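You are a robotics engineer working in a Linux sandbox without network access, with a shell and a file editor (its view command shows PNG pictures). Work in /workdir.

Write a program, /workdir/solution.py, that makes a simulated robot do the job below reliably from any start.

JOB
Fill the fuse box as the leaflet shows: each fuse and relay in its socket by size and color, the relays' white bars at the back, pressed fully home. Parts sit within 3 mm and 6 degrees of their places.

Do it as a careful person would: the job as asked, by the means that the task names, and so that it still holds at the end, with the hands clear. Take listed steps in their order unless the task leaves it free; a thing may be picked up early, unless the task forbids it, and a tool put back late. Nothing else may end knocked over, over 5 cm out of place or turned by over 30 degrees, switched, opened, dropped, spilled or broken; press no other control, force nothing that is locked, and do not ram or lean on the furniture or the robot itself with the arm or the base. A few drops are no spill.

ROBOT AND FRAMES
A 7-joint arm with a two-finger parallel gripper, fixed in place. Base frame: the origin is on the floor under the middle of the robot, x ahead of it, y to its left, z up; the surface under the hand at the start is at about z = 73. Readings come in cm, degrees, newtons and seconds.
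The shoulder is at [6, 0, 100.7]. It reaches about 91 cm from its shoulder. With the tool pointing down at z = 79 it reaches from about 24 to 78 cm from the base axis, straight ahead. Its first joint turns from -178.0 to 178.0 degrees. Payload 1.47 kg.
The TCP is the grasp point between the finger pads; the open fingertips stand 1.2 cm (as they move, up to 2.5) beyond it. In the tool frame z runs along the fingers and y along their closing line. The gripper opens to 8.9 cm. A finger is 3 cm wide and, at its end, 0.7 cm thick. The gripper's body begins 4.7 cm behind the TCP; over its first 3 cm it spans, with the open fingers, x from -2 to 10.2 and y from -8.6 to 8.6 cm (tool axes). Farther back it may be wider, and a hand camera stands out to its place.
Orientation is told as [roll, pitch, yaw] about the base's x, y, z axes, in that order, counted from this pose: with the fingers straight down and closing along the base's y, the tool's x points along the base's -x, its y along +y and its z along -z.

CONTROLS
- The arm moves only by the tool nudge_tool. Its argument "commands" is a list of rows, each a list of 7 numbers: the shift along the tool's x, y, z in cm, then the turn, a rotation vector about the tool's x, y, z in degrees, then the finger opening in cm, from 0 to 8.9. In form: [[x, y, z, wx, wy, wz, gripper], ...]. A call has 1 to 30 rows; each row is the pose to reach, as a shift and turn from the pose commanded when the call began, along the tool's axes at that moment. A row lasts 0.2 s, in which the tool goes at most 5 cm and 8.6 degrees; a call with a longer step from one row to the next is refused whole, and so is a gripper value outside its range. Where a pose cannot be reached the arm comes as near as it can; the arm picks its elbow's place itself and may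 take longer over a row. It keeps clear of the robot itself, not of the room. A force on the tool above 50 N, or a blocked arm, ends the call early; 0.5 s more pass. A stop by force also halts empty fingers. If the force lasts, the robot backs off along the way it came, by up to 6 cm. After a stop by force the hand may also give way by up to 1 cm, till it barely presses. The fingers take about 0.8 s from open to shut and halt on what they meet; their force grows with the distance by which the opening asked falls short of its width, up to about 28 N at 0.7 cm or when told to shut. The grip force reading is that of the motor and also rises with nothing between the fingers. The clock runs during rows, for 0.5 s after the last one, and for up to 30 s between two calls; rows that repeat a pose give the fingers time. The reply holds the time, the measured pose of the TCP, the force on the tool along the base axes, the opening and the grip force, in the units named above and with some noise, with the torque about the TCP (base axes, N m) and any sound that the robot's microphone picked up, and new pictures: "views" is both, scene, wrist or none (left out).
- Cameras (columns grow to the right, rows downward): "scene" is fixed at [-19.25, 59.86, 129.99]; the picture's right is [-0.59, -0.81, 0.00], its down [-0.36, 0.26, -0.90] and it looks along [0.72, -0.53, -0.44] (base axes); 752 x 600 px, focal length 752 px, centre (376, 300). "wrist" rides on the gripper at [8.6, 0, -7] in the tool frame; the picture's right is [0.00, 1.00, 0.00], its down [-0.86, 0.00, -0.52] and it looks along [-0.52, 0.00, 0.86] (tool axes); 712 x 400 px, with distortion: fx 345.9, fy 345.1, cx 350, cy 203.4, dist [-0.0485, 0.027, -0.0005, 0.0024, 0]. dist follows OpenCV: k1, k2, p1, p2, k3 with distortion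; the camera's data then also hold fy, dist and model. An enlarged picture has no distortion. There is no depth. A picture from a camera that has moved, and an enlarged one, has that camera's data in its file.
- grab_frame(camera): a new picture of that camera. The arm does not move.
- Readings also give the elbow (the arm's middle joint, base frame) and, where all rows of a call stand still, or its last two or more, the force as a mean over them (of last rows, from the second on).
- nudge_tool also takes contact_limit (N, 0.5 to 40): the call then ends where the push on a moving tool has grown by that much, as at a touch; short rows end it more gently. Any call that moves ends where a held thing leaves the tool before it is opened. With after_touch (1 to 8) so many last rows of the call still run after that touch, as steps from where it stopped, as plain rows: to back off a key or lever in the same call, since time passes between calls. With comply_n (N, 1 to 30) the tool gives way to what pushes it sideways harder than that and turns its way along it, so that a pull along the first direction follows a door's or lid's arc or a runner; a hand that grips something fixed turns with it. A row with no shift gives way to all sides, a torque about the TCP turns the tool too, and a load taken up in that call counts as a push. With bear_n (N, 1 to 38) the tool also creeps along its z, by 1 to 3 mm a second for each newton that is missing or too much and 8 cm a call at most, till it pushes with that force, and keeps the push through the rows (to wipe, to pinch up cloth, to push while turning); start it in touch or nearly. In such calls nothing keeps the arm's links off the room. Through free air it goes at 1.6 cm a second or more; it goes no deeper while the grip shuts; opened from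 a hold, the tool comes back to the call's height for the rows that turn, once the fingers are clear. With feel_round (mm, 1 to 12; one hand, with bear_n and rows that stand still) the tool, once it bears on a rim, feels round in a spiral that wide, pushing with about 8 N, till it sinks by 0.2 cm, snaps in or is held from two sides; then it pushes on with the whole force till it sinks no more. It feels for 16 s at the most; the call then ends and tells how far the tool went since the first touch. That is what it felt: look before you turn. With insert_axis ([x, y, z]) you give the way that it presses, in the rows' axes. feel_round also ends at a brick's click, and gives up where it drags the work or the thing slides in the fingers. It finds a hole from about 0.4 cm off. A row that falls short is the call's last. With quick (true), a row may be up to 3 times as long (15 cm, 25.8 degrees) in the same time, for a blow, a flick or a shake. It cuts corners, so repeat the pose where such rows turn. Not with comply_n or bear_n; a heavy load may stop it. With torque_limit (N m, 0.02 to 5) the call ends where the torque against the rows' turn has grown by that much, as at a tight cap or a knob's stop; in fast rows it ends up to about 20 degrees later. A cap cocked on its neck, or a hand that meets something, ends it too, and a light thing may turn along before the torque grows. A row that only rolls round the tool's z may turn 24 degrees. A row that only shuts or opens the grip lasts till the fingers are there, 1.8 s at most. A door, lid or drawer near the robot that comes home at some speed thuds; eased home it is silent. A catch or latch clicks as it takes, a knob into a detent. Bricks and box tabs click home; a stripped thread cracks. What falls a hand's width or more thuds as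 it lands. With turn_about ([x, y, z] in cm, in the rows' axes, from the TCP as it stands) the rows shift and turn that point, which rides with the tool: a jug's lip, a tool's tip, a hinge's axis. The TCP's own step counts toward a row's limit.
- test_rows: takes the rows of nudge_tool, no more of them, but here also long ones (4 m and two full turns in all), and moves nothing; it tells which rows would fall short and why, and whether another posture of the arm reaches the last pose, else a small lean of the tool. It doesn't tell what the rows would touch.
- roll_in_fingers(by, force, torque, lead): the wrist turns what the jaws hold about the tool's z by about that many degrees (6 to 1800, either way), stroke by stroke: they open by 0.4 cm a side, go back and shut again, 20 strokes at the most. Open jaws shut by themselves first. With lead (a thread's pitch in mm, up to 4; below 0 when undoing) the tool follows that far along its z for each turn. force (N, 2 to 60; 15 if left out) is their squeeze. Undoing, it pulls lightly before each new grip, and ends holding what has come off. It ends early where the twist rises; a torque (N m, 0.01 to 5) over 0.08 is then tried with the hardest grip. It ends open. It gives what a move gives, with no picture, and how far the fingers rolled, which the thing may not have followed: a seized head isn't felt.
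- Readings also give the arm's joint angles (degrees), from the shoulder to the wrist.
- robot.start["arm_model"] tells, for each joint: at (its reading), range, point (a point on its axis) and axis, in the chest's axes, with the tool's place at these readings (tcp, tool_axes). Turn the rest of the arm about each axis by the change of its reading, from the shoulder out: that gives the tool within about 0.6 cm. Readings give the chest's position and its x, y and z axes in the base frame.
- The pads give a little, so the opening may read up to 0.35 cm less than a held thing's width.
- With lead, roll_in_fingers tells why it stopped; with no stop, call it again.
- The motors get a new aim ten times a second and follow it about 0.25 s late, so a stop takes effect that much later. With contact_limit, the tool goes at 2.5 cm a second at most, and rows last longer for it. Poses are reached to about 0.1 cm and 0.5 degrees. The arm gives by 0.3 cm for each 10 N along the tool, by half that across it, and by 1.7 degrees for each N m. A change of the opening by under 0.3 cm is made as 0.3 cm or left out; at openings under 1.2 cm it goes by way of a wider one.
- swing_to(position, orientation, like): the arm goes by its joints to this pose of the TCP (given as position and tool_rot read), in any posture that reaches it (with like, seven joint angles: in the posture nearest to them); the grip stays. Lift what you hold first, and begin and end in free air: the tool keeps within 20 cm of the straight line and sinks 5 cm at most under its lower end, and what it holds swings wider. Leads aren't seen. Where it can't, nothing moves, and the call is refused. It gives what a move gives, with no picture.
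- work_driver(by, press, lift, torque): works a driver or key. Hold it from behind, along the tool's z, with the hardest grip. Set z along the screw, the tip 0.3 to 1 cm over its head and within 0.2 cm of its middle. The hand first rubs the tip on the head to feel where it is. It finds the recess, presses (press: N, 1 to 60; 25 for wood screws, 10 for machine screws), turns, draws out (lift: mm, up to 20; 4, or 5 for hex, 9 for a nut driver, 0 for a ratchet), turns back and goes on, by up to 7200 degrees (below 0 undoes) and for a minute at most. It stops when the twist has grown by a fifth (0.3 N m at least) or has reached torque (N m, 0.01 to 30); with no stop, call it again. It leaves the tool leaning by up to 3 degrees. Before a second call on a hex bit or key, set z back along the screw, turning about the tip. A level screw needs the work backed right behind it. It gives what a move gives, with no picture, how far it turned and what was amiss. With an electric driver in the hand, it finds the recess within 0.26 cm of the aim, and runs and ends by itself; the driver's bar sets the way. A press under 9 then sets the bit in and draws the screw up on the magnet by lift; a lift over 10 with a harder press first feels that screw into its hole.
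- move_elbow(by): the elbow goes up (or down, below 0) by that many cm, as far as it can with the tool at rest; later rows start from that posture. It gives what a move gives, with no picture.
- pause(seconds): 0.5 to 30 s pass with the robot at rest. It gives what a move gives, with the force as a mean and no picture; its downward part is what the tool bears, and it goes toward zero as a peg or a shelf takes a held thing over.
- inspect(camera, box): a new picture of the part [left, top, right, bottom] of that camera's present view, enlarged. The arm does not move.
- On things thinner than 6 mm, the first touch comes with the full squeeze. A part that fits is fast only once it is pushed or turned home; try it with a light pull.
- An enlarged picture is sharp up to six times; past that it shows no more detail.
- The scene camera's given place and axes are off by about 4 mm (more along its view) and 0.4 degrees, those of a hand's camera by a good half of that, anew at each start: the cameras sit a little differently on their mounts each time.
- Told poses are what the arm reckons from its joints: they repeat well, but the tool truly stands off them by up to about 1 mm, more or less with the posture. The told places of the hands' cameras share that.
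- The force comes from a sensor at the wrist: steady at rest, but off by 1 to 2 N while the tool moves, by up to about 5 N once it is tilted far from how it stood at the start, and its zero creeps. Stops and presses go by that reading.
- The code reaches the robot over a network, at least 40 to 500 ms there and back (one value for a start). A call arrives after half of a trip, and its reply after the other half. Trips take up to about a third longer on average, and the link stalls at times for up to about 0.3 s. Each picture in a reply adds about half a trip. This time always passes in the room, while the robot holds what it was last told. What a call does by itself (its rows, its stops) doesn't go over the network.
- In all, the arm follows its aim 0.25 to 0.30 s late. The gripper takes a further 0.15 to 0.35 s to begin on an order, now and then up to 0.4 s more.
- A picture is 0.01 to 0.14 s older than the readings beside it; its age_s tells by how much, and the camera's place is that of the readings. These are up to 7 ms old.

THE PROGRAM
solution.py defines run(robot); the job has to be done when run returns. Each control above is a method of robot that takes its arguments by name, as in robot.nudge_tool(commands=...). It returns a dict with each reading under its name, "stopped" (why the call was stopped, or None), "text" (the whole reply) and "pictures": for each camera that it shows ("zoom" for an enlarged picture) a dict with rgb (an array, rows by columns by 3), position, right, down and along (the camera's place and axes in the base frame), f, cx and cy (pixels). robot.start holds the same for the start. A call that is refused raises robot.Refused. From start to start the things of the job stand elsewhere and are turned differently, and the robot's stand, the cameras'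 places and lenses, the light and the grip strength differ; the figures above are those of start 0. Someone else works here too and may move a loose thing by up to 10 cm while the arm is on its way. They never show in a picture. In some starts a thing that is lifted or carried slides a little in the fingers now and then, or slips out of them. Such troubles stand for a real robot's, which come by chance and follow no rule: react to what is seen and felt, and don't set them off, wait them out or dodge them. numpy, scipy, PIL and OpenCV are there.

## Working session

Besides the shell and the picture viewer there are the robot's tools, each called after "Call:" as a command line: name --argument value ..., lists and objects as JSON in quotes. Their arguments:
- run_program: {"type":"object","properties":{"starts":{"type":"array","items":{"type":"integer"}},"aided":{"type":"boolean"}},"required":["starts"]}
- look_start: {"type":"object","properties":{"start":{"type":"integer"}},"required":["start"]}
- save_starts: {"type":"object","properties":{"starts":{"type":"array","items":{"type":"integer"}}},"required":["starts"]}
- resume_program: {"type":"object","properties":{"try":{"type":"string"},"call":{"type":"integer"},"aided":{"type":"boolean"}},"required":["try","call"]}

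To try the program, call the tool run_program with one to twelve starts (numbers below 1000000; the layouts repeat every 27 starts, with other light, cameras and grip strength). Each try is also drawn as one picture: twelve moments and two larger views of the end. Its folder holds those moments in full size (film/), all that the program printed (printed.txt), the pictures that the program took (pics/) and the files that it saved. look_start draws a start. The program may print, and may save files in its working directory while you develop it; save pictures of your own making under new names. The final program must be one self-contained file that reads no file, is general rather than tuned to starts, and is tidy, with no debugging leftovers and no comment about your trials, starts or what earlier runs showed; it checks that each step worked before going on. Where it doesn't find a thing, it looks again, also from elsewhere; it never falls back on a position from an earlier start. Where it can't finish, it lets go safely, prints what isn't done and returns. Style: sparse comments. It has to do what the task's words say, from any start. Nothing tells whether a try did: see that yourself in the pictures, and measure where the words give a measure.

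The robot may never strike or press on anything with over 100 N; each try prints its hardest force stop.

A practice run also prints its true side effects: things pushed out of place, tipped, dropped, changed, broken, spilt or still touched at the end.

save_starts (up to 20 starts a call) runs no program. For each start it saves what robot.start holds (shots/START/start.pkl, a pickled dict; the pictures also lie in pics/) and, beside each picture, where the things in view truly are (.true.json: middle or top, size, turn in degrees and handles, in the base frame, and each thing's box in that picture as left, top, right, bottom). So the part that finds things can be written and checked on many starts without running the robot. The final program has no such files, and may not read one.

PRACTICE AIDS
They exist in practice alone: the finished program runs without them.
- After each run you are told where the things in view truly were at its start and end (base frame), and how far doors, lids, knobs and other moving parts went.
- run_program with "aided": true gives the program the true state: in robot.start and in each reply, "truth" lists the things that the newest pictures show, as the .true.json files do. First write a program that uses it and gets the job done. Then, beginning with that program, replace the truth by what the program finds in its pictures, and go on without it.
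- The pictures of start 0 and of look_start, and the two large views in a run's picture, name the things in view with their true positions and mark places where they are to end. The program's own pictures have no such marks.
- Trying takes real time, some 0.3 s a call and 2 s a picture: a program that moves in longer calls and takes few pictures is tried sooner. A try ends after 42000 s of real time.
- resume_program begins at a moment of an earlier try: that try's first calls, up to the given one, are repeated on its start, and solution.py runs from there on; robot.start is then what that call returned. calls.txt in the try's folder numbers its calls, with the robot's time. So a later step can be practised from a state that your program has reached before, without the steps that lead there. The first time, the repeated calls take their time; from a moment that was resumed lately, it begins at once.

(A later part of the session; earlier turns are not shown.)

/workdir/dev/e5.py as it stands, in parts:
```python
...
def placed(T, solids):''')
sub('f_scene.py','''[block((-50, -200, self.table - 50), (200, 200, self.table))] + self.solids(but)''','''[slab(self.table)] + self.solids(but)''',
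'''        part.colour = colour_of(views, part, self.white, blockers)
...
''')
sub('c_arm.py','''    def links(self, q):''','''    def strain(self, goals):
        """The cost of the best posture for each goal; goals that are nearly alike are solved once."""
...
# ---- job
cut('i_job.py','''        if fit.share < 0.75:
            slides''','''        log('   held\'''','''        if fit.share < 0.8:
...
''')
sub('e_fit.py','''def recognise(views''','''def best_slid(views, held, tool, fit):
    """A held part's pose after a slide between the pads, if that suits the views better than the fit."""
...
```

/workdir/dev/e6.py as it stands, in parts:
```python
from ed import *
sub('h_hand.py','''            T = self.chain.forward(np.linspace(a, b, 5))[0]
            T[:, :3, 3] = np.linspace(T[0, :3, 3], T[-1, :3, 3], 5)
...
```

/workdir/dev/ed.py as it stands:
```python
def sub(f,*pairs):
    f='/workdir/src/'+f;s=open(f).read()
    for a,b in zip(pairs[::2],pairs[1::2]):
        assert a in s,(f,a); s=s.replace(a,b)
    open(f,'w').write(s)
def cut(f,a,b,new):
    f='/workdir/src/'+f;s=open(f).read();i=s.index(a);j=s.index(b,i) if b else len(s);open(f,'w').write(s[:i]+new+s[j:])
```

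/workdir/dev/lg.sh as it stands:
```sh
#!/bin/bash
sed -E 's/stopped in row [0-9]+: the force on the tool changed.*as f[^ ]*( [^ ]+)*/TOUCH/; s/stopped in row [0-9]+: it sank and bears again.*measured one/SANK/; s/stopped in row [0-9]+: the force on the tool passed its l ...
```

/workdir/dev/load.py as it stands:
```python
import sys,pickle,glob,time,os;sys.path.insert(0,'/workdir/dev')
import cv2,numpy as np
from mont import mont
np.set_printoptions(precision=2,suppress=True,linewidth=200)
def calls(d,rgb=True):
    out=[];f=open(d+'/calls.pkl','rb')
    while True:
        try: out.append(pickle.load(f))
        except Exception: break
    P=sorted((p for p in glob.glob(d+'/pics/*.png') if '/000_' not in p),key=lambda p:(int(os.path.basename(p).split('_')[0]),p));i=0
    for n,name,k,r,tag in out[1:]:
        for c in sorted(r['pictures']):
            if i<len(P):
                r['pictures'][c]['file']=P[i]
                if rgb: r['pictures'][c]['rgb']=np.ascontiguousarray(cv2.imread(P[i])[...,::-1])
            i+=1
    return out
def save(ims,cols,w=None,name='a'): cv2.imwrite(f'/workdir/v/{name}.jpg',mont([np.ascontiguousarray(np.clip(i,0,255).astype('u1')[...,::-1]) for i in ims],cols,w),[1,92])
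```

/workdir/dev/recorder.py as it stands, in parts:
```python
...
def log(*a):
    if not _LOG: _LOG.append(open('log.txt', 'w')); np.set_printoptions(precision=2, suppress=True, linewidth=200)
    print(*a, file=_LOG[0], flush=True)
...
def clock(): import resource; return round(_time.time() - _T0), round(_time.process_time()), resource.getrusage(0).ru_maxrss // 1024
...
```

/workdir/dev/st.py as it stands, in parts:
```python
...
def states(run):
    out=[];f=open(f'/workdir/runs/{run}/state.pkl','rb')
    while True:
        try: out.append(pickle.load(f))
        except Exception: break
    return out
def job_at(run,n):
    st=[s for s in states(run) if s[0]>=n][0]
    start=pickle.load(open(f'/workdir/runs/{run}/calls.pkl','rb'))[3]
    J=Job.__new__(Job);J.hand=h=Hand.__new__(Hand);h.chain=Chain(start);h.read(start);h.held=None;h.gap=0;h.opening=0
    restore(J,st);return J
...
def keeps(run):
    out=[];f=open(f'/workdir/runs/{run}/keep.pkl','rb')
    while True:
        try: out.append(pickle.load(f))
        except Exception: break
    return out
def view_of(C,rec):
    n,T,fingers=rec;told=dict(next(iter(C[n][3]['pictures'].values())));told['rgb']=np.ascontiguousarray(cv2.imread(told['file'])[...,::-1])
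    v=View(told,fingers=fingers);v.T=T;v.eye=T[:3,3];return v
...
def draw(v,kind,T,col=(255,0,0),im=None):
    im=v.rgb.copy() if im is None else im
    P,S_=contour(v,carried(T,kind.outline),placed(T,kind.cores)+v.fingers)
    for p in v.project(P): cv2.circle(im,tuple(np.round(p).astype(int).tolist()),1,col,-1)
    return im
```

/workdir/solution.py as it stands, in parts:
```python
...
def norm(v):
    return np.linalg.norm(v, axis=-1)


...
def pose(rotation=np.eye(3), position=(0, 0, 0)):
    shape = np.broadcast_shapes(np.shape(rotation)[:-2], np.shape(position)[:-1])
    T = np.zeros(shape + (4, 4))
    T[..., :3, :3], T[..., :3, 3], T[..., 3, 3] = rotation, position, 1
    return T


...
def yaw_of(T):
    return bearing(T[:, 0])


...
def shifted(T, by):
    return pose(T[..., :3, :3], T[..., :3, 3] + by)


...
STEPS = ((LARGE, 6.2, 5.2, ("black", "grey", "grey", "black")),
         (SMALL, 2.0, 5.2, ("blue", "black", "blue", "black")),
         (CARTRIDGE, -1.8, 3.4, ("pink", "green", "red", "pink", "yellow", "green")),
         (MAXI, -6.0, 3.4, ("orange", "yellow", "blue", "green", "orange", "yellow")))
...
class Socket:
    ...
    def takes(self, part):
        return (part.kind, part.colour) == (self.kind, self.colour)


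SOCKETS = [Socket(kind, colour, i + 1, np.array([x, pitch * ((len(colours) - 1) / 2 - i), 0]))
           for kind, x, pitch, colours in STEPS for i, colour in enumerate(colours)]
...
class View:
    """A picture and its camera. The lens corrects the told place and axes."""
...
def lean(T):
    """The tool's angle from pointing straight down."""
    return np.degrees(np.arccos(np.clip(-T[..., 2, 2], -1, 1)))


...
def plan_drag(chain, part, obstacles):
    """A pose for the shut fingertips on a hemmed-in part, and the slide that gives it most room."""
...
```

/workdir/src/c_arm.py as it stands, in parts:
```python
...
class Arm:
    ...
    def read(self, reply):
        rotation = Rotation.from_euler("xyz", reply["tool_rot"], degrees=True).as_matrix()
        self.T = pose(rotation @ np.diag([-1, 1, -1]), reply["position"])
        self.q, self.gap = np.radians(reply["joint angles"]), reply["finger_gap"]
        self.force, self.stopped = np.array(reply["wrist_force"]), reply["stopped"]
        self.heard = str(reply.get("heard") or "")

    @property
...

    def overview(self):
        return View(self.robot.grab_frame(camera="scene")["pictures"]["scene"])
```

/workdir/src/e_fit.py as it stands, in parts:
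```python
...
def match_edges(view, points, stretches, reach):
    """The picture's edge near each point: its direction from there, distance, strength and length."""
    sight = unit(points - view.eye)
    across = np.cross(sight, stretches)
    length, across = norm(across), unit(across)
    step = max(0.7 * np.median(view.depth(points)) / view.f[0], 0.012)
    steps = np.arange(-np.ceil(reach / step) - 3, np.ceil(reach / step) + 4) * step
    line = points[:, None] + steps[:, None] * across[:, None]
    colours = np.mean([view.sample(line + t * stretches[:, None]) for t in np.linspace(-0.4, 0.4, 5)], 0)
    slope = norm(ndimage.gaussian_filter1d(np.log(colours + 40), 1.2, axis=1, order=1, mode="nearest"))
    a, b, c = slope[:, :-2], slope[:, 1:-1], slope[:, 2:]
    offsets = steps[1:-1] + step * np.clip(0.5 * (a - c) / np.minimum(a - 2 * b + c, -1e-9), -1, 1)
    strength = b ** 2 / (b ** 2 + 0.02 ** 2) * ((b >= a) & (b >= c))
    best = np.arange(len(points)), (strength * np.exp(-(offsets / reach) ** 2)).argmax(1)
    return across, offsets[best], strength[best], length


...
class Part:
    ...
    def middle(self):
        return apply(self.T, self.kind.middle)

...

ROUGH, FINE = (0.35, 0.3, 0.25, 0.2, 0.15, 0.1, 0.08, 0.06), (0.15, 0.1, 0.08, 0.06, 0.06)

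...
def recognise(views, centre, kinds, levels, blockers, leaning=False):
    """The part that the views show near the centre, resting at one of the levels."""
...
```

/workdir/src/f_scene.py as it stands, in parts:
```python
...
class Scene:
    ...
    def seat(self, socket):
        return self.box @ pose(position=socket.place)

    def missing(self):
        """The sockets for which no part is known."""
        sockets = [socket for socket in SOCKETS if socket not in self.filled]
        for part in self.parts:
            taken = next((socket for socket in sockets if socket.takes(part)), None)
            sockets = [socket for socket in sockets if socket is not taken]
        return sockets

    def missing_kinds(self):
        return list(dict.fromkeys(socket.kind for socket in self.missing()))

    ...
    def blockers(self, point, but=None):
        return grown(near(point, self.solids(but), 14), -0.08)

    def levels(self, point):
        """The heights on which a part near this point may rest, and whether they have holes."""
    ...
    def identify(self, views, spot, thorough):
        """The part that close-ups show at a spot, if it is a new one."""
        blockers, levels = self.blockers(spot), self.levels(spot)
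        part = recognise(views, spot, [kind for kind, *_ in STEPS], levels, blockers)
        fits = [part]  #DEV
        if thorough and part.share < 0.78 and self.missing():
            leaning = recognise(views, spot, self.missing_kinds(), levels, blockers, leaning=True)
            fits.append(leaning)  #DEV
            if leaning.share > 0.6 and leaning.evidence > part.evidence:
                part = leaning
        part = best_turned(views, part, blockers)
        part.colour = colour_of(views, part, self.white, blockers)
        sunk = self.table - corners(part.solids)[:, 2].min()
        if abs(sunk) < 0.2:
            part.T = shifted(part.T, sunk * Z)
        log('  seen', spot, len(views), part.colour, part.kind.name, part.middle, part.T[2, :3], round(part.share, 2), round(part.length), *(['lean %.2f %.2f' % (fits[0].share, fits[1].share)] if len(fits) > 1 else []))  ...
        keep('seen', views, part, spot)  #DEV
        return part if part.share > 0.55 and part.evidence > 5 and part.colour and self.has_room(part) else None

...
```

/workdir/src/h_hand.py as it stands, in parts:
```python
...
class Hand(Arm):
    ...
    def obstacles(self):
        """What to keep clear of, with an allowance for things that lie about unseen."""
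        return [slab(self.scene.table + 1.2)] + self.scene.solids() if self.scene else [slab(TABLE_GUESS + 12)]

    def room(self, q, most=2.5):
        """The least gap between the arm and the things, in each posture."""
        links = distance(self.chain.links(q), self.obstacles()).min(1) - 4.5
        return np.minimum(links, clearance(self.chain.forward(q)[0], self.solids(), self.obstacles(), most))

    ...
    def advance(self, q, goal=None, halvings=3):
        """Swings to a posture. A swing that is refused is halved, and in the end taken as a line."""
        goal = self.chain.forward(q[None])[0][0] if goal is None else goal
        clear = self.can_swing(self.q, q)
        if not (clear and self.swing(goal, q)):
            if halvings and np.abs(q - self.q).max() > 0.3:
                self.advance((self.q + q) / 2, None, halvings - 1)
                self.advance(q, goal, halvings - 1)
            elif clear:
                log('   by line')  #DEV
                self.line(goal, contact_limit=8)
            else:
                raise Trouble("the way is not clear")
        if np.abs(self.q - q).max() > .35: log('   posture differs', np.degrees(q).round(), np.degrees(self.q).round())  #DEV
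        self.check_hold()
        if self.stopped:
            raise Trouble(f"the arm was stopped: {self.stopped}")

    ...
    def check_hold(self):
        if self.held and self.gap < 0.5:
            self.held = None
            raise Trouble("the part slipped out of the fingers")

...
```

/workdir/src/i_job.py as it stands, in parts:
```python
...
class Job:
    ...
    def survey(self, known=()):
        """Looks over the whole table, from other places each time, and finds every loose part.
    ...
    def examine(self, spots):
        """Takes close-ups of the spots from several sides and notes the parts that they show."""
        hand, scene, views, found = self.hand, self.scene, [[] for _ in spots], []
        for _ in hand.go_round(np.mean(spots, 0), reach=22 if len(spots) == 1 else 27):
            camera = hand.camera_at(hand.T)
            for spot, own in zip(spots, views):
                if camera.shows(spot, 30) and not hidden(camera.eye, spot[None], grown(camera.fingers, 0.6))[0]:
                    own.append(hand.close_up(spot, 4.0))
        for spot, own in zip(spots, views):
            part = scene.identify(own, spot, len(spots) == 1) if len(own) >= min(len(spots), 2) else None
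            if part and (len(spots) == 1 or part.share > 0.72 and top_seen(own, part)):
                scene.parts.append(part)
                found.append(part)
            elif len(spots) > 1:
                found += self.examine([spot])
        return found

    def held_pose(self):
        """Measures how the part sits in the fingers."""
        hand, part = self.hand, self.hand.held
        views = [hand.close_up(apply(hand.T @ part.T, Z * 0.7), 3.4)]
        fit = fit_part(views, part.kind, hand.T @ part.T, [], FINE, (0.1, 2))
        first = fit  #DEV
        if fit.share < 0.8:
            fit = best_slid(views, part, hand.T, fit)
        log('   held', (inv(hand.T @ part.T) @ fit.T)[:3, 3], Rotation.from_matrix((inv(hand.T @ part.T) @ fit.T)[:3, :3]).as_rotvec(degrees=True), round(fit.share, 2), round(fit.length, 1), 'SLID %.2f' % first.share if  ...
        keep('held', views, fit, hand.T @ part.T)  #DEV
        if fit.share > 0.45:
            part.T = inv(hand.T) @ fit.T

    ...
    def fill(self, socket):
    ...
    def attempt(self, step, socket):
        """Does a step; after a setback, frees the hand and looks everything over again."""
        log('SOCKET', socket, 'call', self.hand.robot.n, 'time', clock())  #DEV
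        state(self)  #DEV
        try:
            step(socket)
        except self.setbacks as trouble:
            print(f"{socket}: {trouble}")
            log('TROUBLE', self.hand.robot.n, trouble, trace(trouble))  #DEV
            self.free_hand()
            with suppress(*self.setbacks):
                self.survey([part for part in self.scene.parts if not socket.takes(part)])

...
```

```bash
cd /workdir/dev && cat > e7.py <<'EOF'
from ed import *
sub('e_fit.py','0.02 ** 2','0.013 ** 2','''ROUGH, FINE =''','''CLEAR = 0.78  # the share of its contour at which a fit is beyond doubt
ROUGH, FINE =''')
cut('f_scene.py','''        blockers, levels = self.blockers(spot), self.levels(spot)''','''        part = best_turned''','''        blockers, levels, kinds = self.blockers(spot), self.levels(spot), [kind for kind, *_ in STEPS]
        part = recognise(views, spot, kinds, levels, blockers)
        fits = []  #DEV
        if thorough and part.share < CLEAR and self.missing():
            fits = [part, recognise(views, np.r_[part.middle[:2], spot[2]], kinds, levels, blockers),
                    recognise(views, spot, self.missing_kinds(), levels, blockers, leaning=True)]
            part = max(fits, key=lambda fit: fit.evidence)
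''')
sub('f_scene.py',"""*(['lean %.2f %.2f' % (fits[0].share, fits[1].share)] if len(fits) > 1 else [])""","*['%.2f' % f.share for f in fits]",
'part.share > 0.55 and part.evidence > 5','part.share > 0.58 and part.evidence > 7')
sub('i_job.py','part.share > 0.72','part.share > CLEAR','fit.share < 0.8:','fit.share < 0.84:',
'''self.scene.parts if not socket.takes(part)])''','''self.scene.parts if part.share > CLEAR and not socket.takes(part)])''')
sub('c_arm.py','''        self.heard = str(reply.get("heard") or "")
''','''        self.heard = str(reply.get("heard") or "")  #DEV
''','''

    def overview(self):
        return View(self.robot.grab_frame(camera="scene")["pictures"]["scene"])
''','''
''')
sub('h_hand.py','''        self.check_hold()
        if self.stopped:''','''        if self.room(self.q[None])[0] < 1.5 or norm(self.force) > 5.5: log('   CLOSE', self.robot.n, self.position, self.room(self.q[None]), self.force)  #DEV
        self.check_hold()
        if self.stopped:''')
EOF
python e7.py && cat > final.sh <<'EOF'
#!/bin/bash
cd /workdir; cat src/*.py | grep -v '#DEV$' > solution.py; python -m pyflakes solution.py; wc -l solution.py
EOF
chmod +x final.sh && ./final.sh; cat >> recorder.py <<'EOF'
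_work = Job.work
def _work2(self):
    _work(self)
    s = self.scene; log('END', self.hand.robot.n, clock())
    self.survey(); state(self)
    log('END leaflet', s.leaflet[:2, 3], round(yaw_of(s.leaflet), 1), 'first', _FIRST[0][:2, 3], round(yaw_of(_FIRST[0]), 1), 'trays', [T[:2, 3] for T in s.trays], 'first', [T[:2, 3] for T in _FIRST[1]])
Job.work = _work2
_FIRST = []
_state = state
def state(job):
    if not _FIRST: _FIRST.extend([job.scene.leaflet, job.scene.trays])
    _state(job)
EOF
cd ..; dev/build.sh dev/chaos.py
cd dev; cat > t28.py <<'EOF'
# offline: whole job planned on the recorded first scenes
from st import *
for run in sys.argv[1:]:
    J=job_at(run,0);sc=J.scene;J.failed=[];o='';t0=time.time()
    def pick(p): sc.parts.remove(p.part);J.p=p;J.o+=f'{lean(p.part.T@p.grasp):.0f}>{lean(p.goal@p.grasp):.0f}({p.cost:.1f}){"s" if p.skew else ""}'
    def put(g): sc.parts.append(replace(J.p.part,T=g));J.o+='+'
    def ins(s,g): sc.filled[s]=replace(J.p.part,T=pose(g[:3,:3],sc.seat(s)[:3,3]));J.o+=' '
    def drag(p): T,s=plan_drag(J.hand.chain,p,sc.obstacles(p));p.T=shifted(p.T,s);J.o+='DRAG'
    J.pick,J.put_down,J.insert,J.press,J.drag,J.o=pick,put,ins,lambda s:0,drag,''
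    for s in SOCKETS:
        try: J.fill(s)
        except Trouble as e: J.o+=f'[{e}] '
    print(run,J.o,round(time.time()-t0),flush=True)
EOF
(python t28.py 015_start14 015_start12 > /tmp/o1 2>&1 & python t28.py 015_start10 015_start13 > /tmp/o2 2>&1; wait); cat /tmp/o1 /tmp/o2
```

```text
1701 solution.py
015_start14 0>0(1.4) 1>0(1.4) 26>25(3.1) 10>10(2.1) 19>20(3.9)+65>25(7.6) 60>30(7.9) 45>45(13.4)s+65>25(8.2) 15>15(6.4)+65>25(5.9)+0>0(1.4) 20>20(3.4) 0>0(1.9) 40>50(8.6) 35>55(9.3) 51>40(7.5) 55>35(6.5) 0>0(1.5) DRAG0>0(5.0)+65>25(7.8) 65>25(7.4) 10>10(2.2) 0>0(3.1)+65>25(7.8) 40>50(8.4)  63
015_start12 1>0(1.4) 1>0(1.4) 1>0(1.6)+45>45(4.8) 35>55(5.1) 20>20(3.8)+65>25(7.5) 1>0(1.6) 55>35(5.2)+0>0(1.4) 25>25(7.8)+65>25(7.5) 65>25(5.8) 0>0(1.9) 45>45(9.1) 55>35(6.5) 1>0(5.2)+65>25(6.8) 21>20(7.2)+60>30(6.8) 60>30(8.2) 0>0(1.5) 1>0(3.2)+50>40(8.2) 0>0(1.5) 0>0(3.3)+50>40(8.2) 0>0(1.5)  51
015_start10 45>45(4.9) 1>0(1.4) 45>45(4.9) 5>5(2.0)+45>45(4.9) 10>10(3.0)+65>25(7.6) 1>0(1.5) 20>20(6.7)+65>25(7.6) 65>25(8.7) 1>0(1.9) 1>0(1.9) 1>0(4.5)+65>25(6.8) 15>15(7.4)+65>25(7.0) 40>50(7.8) 5>5(3.4)+65>25(6.8) 0>0(1.5) 0>0(1.5) 60>30(8.8) 0>0(1.5) 0>0(4.4)+65>25(7.8) 24>55(7.5)  39
015_start13 51>40(5.5) 0>0(1.4) 1>0(1.5) 25>25(6.2)+45>45(5.0) 21>20(8.6)+65>25(7.5) 0>0(1.5) 51>40(5.4)+0>0(2.5) 55>55(7.7)+65>25(7.5) 55>35(6.4) 1>0(1.9) 55>35(6.2) 40>40(6.6)+65>25(7.0) 0>0(8.4)s+30>60(10.2) 54>55(7.6)+65>25(6.7) 61>30(7.4) 0>0(1.5) 50>40(8.6) 0>0(1.5) 61>30(8.2) 61>30(7.5)  45
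python3.13: No module named pyflakes
```

Call:
run_program --starts '[15,17,20,21,22,23]' --aided true

```text
start 15: the program ran to its end; ended at 2652 s after 1486 calls; force stops 3, the hardest at 50 N; side effects: none; picture: runs/016_start15/film.png
truly, at the start (base frame, cm): black large relay middle [40.7, -39.9, 74.4], turned -67.0 degrees; grey large relay middle [50.7, -47.4, 74.4], turned 30.0 degrees; grey large relay middle [58.5, 23.5, 75.5], turned 180.0 degrees; black large relay middle [64.1, 17.7, 75.5], turned 180.0 degrees; blue small relay middle [72.0, -29.5, 73.8], turned -82.0 degrees; black small relay middle [52.9, 26.4, 75.5], turned 90.0 degrees; blue small relay middle [56.9, -48.4, 73.8], turned -88.0 degrees; black small relay middle [73.3, 26.2, 73.8], turned 94.0 degrees; pink cartridge fuse middle [77.3, -36.2, 73.6], turned 77.0 degrees; green cartridge fuse middle [79.3, 26.0, 73.6], turned -9.0 degrees; red cartridge fuse middle [49.9, 41.2, 73.6], turned 26.0 degrees; pink cartridge fuse middle [66.4, 43.5, 73.6], turned -78.0 degrees; yellow cartridge fuse middle [45.2, 12.0, 73.6], turned -56.0 degrees; green cartridge fuse middle [58.5, 17.7, 75.3], turned -90.0 degrees; orange maxi fuse middle [40.1, -31.8, 73.4], turned 83.0 degrees; yellow maxi fuse middle [58.5, -27.7, 75.3], turned -90.0 degrees
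truly, at the end (base frame, cm): black large relay middle [65.7, -12.8, 78.0], turned -180.0 degrees; grey large relay middle [65.7, -7.6, 78.0], turned 180.0 degrees; grey large relay middle [65.7, -2.4, 78.0], turned 180.0 degrees; black large relay middle [65.7, 2.8, 78.0], turned 180.0 degrees; blue small relay middle [61.5, -7.6, 78.0], turned -180.0 degrees; black small relay middle [61.5, -2.4, 78.0], turned -179.0 degrees; blue small relay middle [61.5, 2.8, 78.0], turned -180.0 degrees; black small relay middle [61.5, -12.8, 78.0], turned 180.0 degrees; pink cartridge fuse middle [57.7, 3.5, 77.8], turned 0.0 degrees; green cartridge fuse middle [57.7, -13.5, 77.8], turned 180.0 degrees; red cartridge fuse middle [57.7, -3.3, 77.8], turned -180.0 degrees; pink cartridge fuse middle [57.7, -6.7, 77.7], turned 0.0 degrees; yellow cartridge fuse middle [57.7, -10.1, 77.7], turned 180.0 degrees; green cartridge fuse middle [57.7, 0.1, 77.8], turned 0.0 degrees; orange maxi fuse middle [53.5, -10.1, 77.7], turned 180.0 degrees; yellow maxi fuse middle [53.5, -13.5, 77.7], turned 0.0 degrees
large relay 4 (black): the part slipped out of the fingers
small relay 4 (black): the part slipped out of the fingers
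cartridge fuse 1 (pink): the part slipped out of the fingers
maxi fuse 2 (yellow): the part slipped out of the fingers
Every socket is filled.

start 17: the program ran to its end; ended at 3518 s after 1950 calls; force stops 3, the hardest at 50 N; side effects: none; picture: runs/016_start17/film.png
truly, at the start (base frame, cm): black large relay middle [63.8, -49.8, 74.4], turned -157.0 degrees; grey large relay middle [58.5, -39.3, 75.5], turned 90.0 degrees; grey large relay middle [66.5, 22.2, 75.5], turned -173.0 degrees; black large relay middle [72.8, 17.1, 75.5], turned -173.0 degrees; blue small relay middle [73.9, -16.2, 73.8], turned 177.0 degrees; black small relay middle [49.5, 18.6, 73.8], turned 130.0 degrees; blue small relay middle [76.2, -41.7, 73.8], turned 85.0 degrees; black small relay middle [72.1, 22.8, 75.5], turned 97.0 degrees; pink cartridge fuse middle [73.0, -28.8, 73.6], turned -161.0 degrees; green cartridge fuse middle [68.2, 41.4, 73.6], turned -55.0 degrees; red cartridge fuse middle [43.4, 24.6, 73.6], turned 180.0 degrees; pink cartridge fuse middle [44.1, 37.0, 73.6], turned -104.0 degrees; yellow cartridge fuse middle [39.3, 2.8, 73.6], turned -9.0 degrees; green cartridge fuse middle [67.2, 16.4, 75.3], turned -83.0 degrees; orange maxi fuse middle [52.9, -36.4, 75.3], turned -90.0 degrees; yellow maxi fuse middle [61.8, -20.4, 73.4], turned 89.0 degrees
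truly, at the end (base frame, cm): black large relay middle [65.7, -12.8, 78.0], turned 180.0 degrees; grey large relay middle [65.7, -2.4, 78.0], turned 180.0 degrees; grey large relay middle [65.7, -7.6, 78.0], turned 180.0 degrees; black large relay middle [65.7, 2.8, 78.0], turned 180.0 degrees; blue small relay middle [61.5, -7.6, 78.0], turned 180.0 degrees; black small relay middle [61.5, -12.8, 78.0], turned -180.0 degrees; blue small relay middle [61.5, 2.8, 78.0], turned -180.0 degrees; black small relay middle [61.5, -2.4, 78.0], turned 180.0 degrees; pink cartridge fuse middle [57.7, 3.5, 77.7], turned 0.0 degrees; green cartridge fuse middle [57.7, -13.5, 77.8], turned -180.0 degrees; red cartridge fuse middle [57.7, -3.3, 77.8], turned -180.0 degrees; pink cartridge fuse middle [57.7, -6.7, 77.8], turned -180.0 degrees; yellow cartridge fuse middle [57.7, -10.1, 77.7], turned -180.0 degrees; green cartridge fuse middle [57.7, 0.1, 77.8], turned 0.0 degrees; orange maxi fuse middle [53.5, -10.1, 77.7], turned 0.0 degrees; yellow maxi fuse middle [53.5, 0.1, 77.7], turned 180.0 degrees
large relay 4 (black): the part slipped out of the fingers
small relay 2 (black): the part slipped out of the fingers
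cartridge fuse 1 (pink): the part slipped out of the fingers
cartridge fuse 4 (pink): no such part was found
maxi fuse 3 (blue): the part slipped out of the fingers
Every socket is filled.

start 20: the program ran to its end; ended at 3183 s after 1622 calls; force stops 1, the hardest at 50 N; side effects: none; picture: runs/016_start20/film.png
truly, at the start (base frame, cm): black large relay middle [43.4, -15.1, 74.4], turned -39.0 degrees; grey large relay middle [58.5, -9.3, 75.5], turned 90.0 degrees; grey large relay middle [60.7, 57.4, 75.5], turned -167.0 degrees; black large relay middle [67.5, 53.0, 75.5], turned -167.0 degrees; blue small relay middle [67.6, 9.7, 73.8], turned 98.0 degrees; black small relay middle [31.7, 45.7, 73.8], turned -135.0 degrees; blue small relay middle [71.7, -6.1, 73.8], turned -68.0 degrees; black small relay middle [66.2, 58.6, 75.5], turned 103.0 degrees; pink cartridge fuse middle [72.0, 0.0, 73.6], turned 89.0 degrees; green cartridge fuse middle [65.0, 64.3, 75.3], turned 103.0 degrees; red cartridge fuse middle [47.2, 61.5, 73.6], turned -93.0 degrees; pink cartridge fuse middle [59.5, 63.1, 75.3], turned 103.0 degrees; yellow cartridge fuse middle [51.4, 40.2, 73.8], turned 97.0 degrees; green cartridge fuse middle [64.3, 41.2, 73.6], turned -27.0 degrees; orange maxi fuse middle [52.9, -6.4, 75.3], turned -90.0 degrees; yellow maxi fuse middle [59.2, 9.2, 73.4], turned -10.0 degrees
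truly, at the end (base frame, cm): black large relay middle [65.7, 17.2, 78.0], turned -180.0 degrees; grey large relay middle [65.7, 27.6, 78.0], turned 180.0 degrees; grey large relay middle [65.7, 22.4, 78.0], turned -180.0 degrees; black large relay middle [65.7, 32.8, 78.0], turned -180.0 degrees; blue small relay middle [61.5, 32.8, 78.0], turned 180.0 degrees; black small relay middle [61.5, 17.2, 77.9], turned 180.0 degrees; blue small relay middle [61.5, 22.4, 78.0], turned 180.0 degrees; black small relay middle [61.5, 27.6, 78.0], turned 180.0 degrees; pink cartridge fuse middle [57.7, 23.3, 77.8], turned 0.0 degrees; green cartridge fuse middle [57.7, 16.5, 77.8], turned 0.0 degrees; red cartridge fuse middle [57.7, 26.7, 77.7], turned -180.0 degrees; pink cartridge fuse middle [57.7, 33.5, 77.8], turned -180.0 degrees; yellow cartridge fuse middle [57.7, 19.9, 77.8], turned 0.0 degrees; green cartridge fuse middle [57.7, 30.1, 77.7], turned 180.0 degrees; orange maxi fuse middle [53.5, 19.9, 77.7], turned 0.0 degrees; yellow maxi fuse middle [53.5, 16.5, 77.7], turned 180.0 degrees
large relay 4 (black): the part slipped out of the fingers
small relay 4 (black): the part slipped out of the fingers
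cartridge fuse 4 (pink): the part slipped out of the fingers
maxi fuse 1 (orange): the part slipped out of the fingers
Every socket is filled.

start 21: the program ran to its end; ended at 3172 s after 1763 calls; force stops 4, the hardest at 68 N; side effects: none; picture: runs/016_start21/film.png
truly, at the start (base frame, cm): black large relay middle [49.6, -40.8, 74.4], turned -6.0 degrees; grey large relay middle [62.4, -36.1, 75.5], turned 93.0 degrees; grey large relay middle [58.5, 28.5, 75.5], turned 180.0 degrees; black large relay middle [75.6, 23.2, 74.4], turned -68.0 degrees; blue small relay middle [67.3, -24.2, 75.5], turned -177.0 degrees; black small relay middle [41.5, 22.5, 73.8], turned 160.0 degrees; blue small relay middle [72.2, -36.2, 73.8], turned 29.0 degrees; black small relay middle [79.2, 27.5, 73.8], turned -89.0 degrees; pink cartridge fuse middle [67.6, -30.0, 75.3], turned -177.0 degrees; green cartridge fuse middle [76.1, 33.7, 73.6], turned 11.0 degrees; red cartridge fuse middle [62.4, 43.9, 73.6], turned -7.0 degrees; pink cartridge fuse middle [58.5, 34.3, 75.3], turned 90.0 degrees; yellow cartridge fuse middle [52.9, 19.8, 75.3], turned -90.0 degrees; green cartridge fuse middle [73.3, 8.2, 73.6], turned -57.0 degrees; orange maxi fuse middle [48.2, -32.6, 73.4], turned -86.0 degrees; yellow maxi fuse middle [61.7, -24.5, 75.3], turned -87.0 degrees
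truly, at the end (base frame, cm): black large relay middle [65.7, 7.8, 78.0], turned -180.0 degrees; grey large relay middle [65.7, 2.6, 78.0], turned -180.0 degrees; grey large relay middle [65.7, -2.6, 78.0], turned -180.0 degrees; black large relay middle [65.7, -7.8, 78.0], turned 179.0 degrees; blue small relay middle [61.5, 7.8, 78.0], turned -179.0 degrees; black small relay middle [61.5, 2.6, 78.0], turned 179.0 degrees; blue small relay middle [61.5, -2.6, 77.9], turned 180.0 degrees; black small relay middle [61.5, -7.8, 78.0], turned -180.0 degrees; pink cartridge fuse middle [57.7, -1.7, 77.7], turned 180.0 degrees; green cartridge fuse middle [57.7, -8.5, 77.8], turned 180.0 degrees; red cartridge fuse middle [57.7, 1.7, 77.7], turned 180.0 degrees; pink cartridge fuse middle [57.7, 8.5, 77.8], turned 180.0 degrees; yellow cartridge fuse middle [57.7, -5.1, 77.8], turned 0.0 degrees; green cartridge fuse middle [57.7, 5.1, 77.8], turned -180.0 degrees; orange maxi fuse middle [53.5, -5.1, 77.7], turned 0.0 degrees; yellow maxi fuse middle [53.5, 5.1, 77.7], turned 180.0 degrees
large relay 3 (grey): the part slipped out of the fingers
small relay 2 (black): the part slipped out of the fingers
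cartridge fuse 2 (green): the part slipped out of the fingers
maxi fuse 1 (orange): the part slipped out of the fingers
maxi fuse 5 (orange): the part is no longer where it was
Every socket is filled.

start 22: the program ran to its end; ended at 2577 s after 1446 calls; force stops 3, the hardest at 50 N; side effects: none; picture: runs/016_start22/film.png
truly, at the start (base frame, cm): black large relay middle [46.1, -40.4, 74.4], turned 106.0 degrees; grey large relay middle [77.6, -36.7, 74.4], turned -163.0 degrees; grey large relay middle [60.5, 32.1, 75.5], turned -179.0 degrees; black large relay middle [74.1, 20.0, 74.4], turned -49.0 degrees; blue small relay middle [64.6, -20.9, 75.5], turned -171.0 degrees; black small relay middle [54.8, 34.9, 75.5], turned 91.0 degrees; blue small relay middle [86.0, -29.6, 73.8], turned -165.0 degrees; black small relay middle [73.2, 33.2, 73.8], turned 104.0 degrees; pink cartridge fuse middle [74.6, -27.2, 73.6], turned 113.0 degrees; green cartridge fuse middle [65.9, 38.0, 75.3], turned 91.0 degrees; red cartridge fuse middle [51.6, 43.4, 73.6], turned -39.0 degrees; pink cartridge fuse middle [60.3, 37.9, 75.3], turned 91.0 degrees; yellow cartridge fuse middle [42.4, 12.7, 73.6], turned 59.0 degrees; green cartridge fuse middle [60.6, 26.3, 75.3], turned -89.0 degrees; orange maxi fuse middle [50.6, -31.6, 73.4], turned 92.0 degrees; yellow maxi fuse middle [59.1, -21.7, 75.3], turned -81.0 degrees
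truly, at the end (base frame, cm): black large relay middle [70.7, -7.8, 78.0], turned -180.0 degrees; grey large relay middle [70.7, -2.6, 78.0], turned -180.0 degrees; grey large relay middle [70.7, 2.6, 78.0], turned 180.0 degrees; black large relay middle [70.7, 7.8, 78.0], turned 180.0 degrees; blue small relay middle [66.5, 7.8, 78.0], turned -180.0 degrees; black small relay middle [66.5, 2.6, 78.0], turned 180.0 degrees; blue small relay middle [66.5, -2.6, 78.0], turned 180.0 degrees; black small relay middle [66.5, -7.8, 78.0], turned -180.0 degrees; pink cartridge fuse middle [62.7, 8.5, 77.8], turned 0.0 degrees; green cartridge fuse middle [62.7, -8.5, 77.7], turned 180.0 degrees; red cartridge fuse middle [62.7, 1.7, 77.8], turned -180.0 degrees; pink cartridge fuse middle [62.7, -1.7, 77.8], turned -179.0 degrees; yellow cartridge fuse middle [62.7, -5.1, 77.8], turned 180.0 degrees; green cartridge fuse middle [62.7, 5.1, 77.7], turned 0.0 degrees; orange maxi fuse middle [58.5, 8.5, 77.7], turned -180.0 degrees; yellow maxi fuse middle [58.5, 5.1, 77.7], turned 180.0 degrees
large relay 3 (grey): the part slipped out of the fingers
small relay 2 (black): the part slipped out of the fingers
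cartridge fuse 1 (pink): the part slipped out of the fingers
maxi fuse 1 (orange): the part slipped out of the fingers
Every socket is filled.

start 23: the program ran to its end; ended at 3544 s after 1829 calls; force stops 3, the hardest at 50 N; side effects: none; picture: runs/016_start23/film.png
truly, at the start (base frame, cm): black large relay middle [49.6, -53.4, 74.4], turned -174.0 degrees; grey large relay middle [58.5, -44.3, 75.5], turned 90.0 degrees; grey large relay middle [58.5, 18.5, 75.5], turned 180.0 degrees; black large relay middle [70.9, 11.6, 74.4], turned -64.0 degrees; blue small relay middle [69.3, -29.2, 73.8], turned -34.0 degrees; black small relay middle [52.9, 21.4, 75.5], turned 90.0 degrees; blue small relay middle [79.3, -43.2, 73.8], turned 59.0 degrees; black small relay middle [76.1, 15.6, 73.8], turned 179.0 degrees; pink cartridge fuse middle [64.1, -38.5, 75.3], turned 180.0 degrees; green cartridge fuse middle [76.4, 22.1, 73.6], turned 159.0 degrees; red cartridge fuse middle [52.9, 27.2, 75.3], turned -90.0 degrees; pink cartridge fuse middle [58.5, 24.3, 75.3], turned 90.0 degrees; yellow cartridge fuse middle [38.4, -8.0, 73.6], turned 71.0 degrees; green cartridge fuse middle [59.1, 5.5, 73.6], turned 56.0 degrees; orange maxi fuse middle [41.2, -37.4, 73.4], turned -1.0 degrees; yellow maxi fuse middle [51.9, -25.7, 73.4], turned -173.0 degrees
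truly, at the end (base frame, cm): black large relay middle [65.7, -17.8, 78.0], turned 180.0 degrees; grey large relay middle [65.7, -7.4, 78.0], turned 180.0 degrees; grey large relay middle [65.7, -12.6, 78.0], turned 180.0 degrees; black large relay middle [65.7, -2.2, 78.0], turned -179.0 degrees; blue small relay middle [61.5, -12.6, 77.9], turned -180.0 degrees; black small relay middle [61.5, -17.8, 78.0], turned -180.0 degrees; blue small relay middle [61.5, -2.2, 78.0], turned -180.0 degrees; black small relay middle [61.5, -7.4, 78.0], turned 180.0 degrees; pink cartridge fuse middle [57.7, -1.5, 77.7], turned 180.0 degrees; green cartridge fuse middle [57.7, -18.5, 77.8], turned -1.0 degrees; red cartridge fuse middle [57.7, -8.3, 77.8], turned 0.0 degrees; pink cartridge fuse middle [57.7, -11.7, 77.8], turned -180.0 degrees; yellow cartridge fuse middle [57.7, -15.1, 77.8], turned 180.0 degrees; green cartridge fuse middle [57.7, -4.9, 77.7], turned -180.0 degrees; orange maxi fuse middle [53.5, -15.1, 77.7], turned -180.0 degrees; yellow maxi fuse middle [53.5, -4.9, 77.7], turned 180.0 degrees
large relay 4 (black): the part slipped out of the fingers
small relay 2 (black): the part slipped out of the fingers
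small relay 4 (black): the hand met something on its way down
cartridge fuse 6 (green): the part slipped out of the fingers
maxi fuse 4 (green): the part slipped out of the fingers
Every socket is filled.
```

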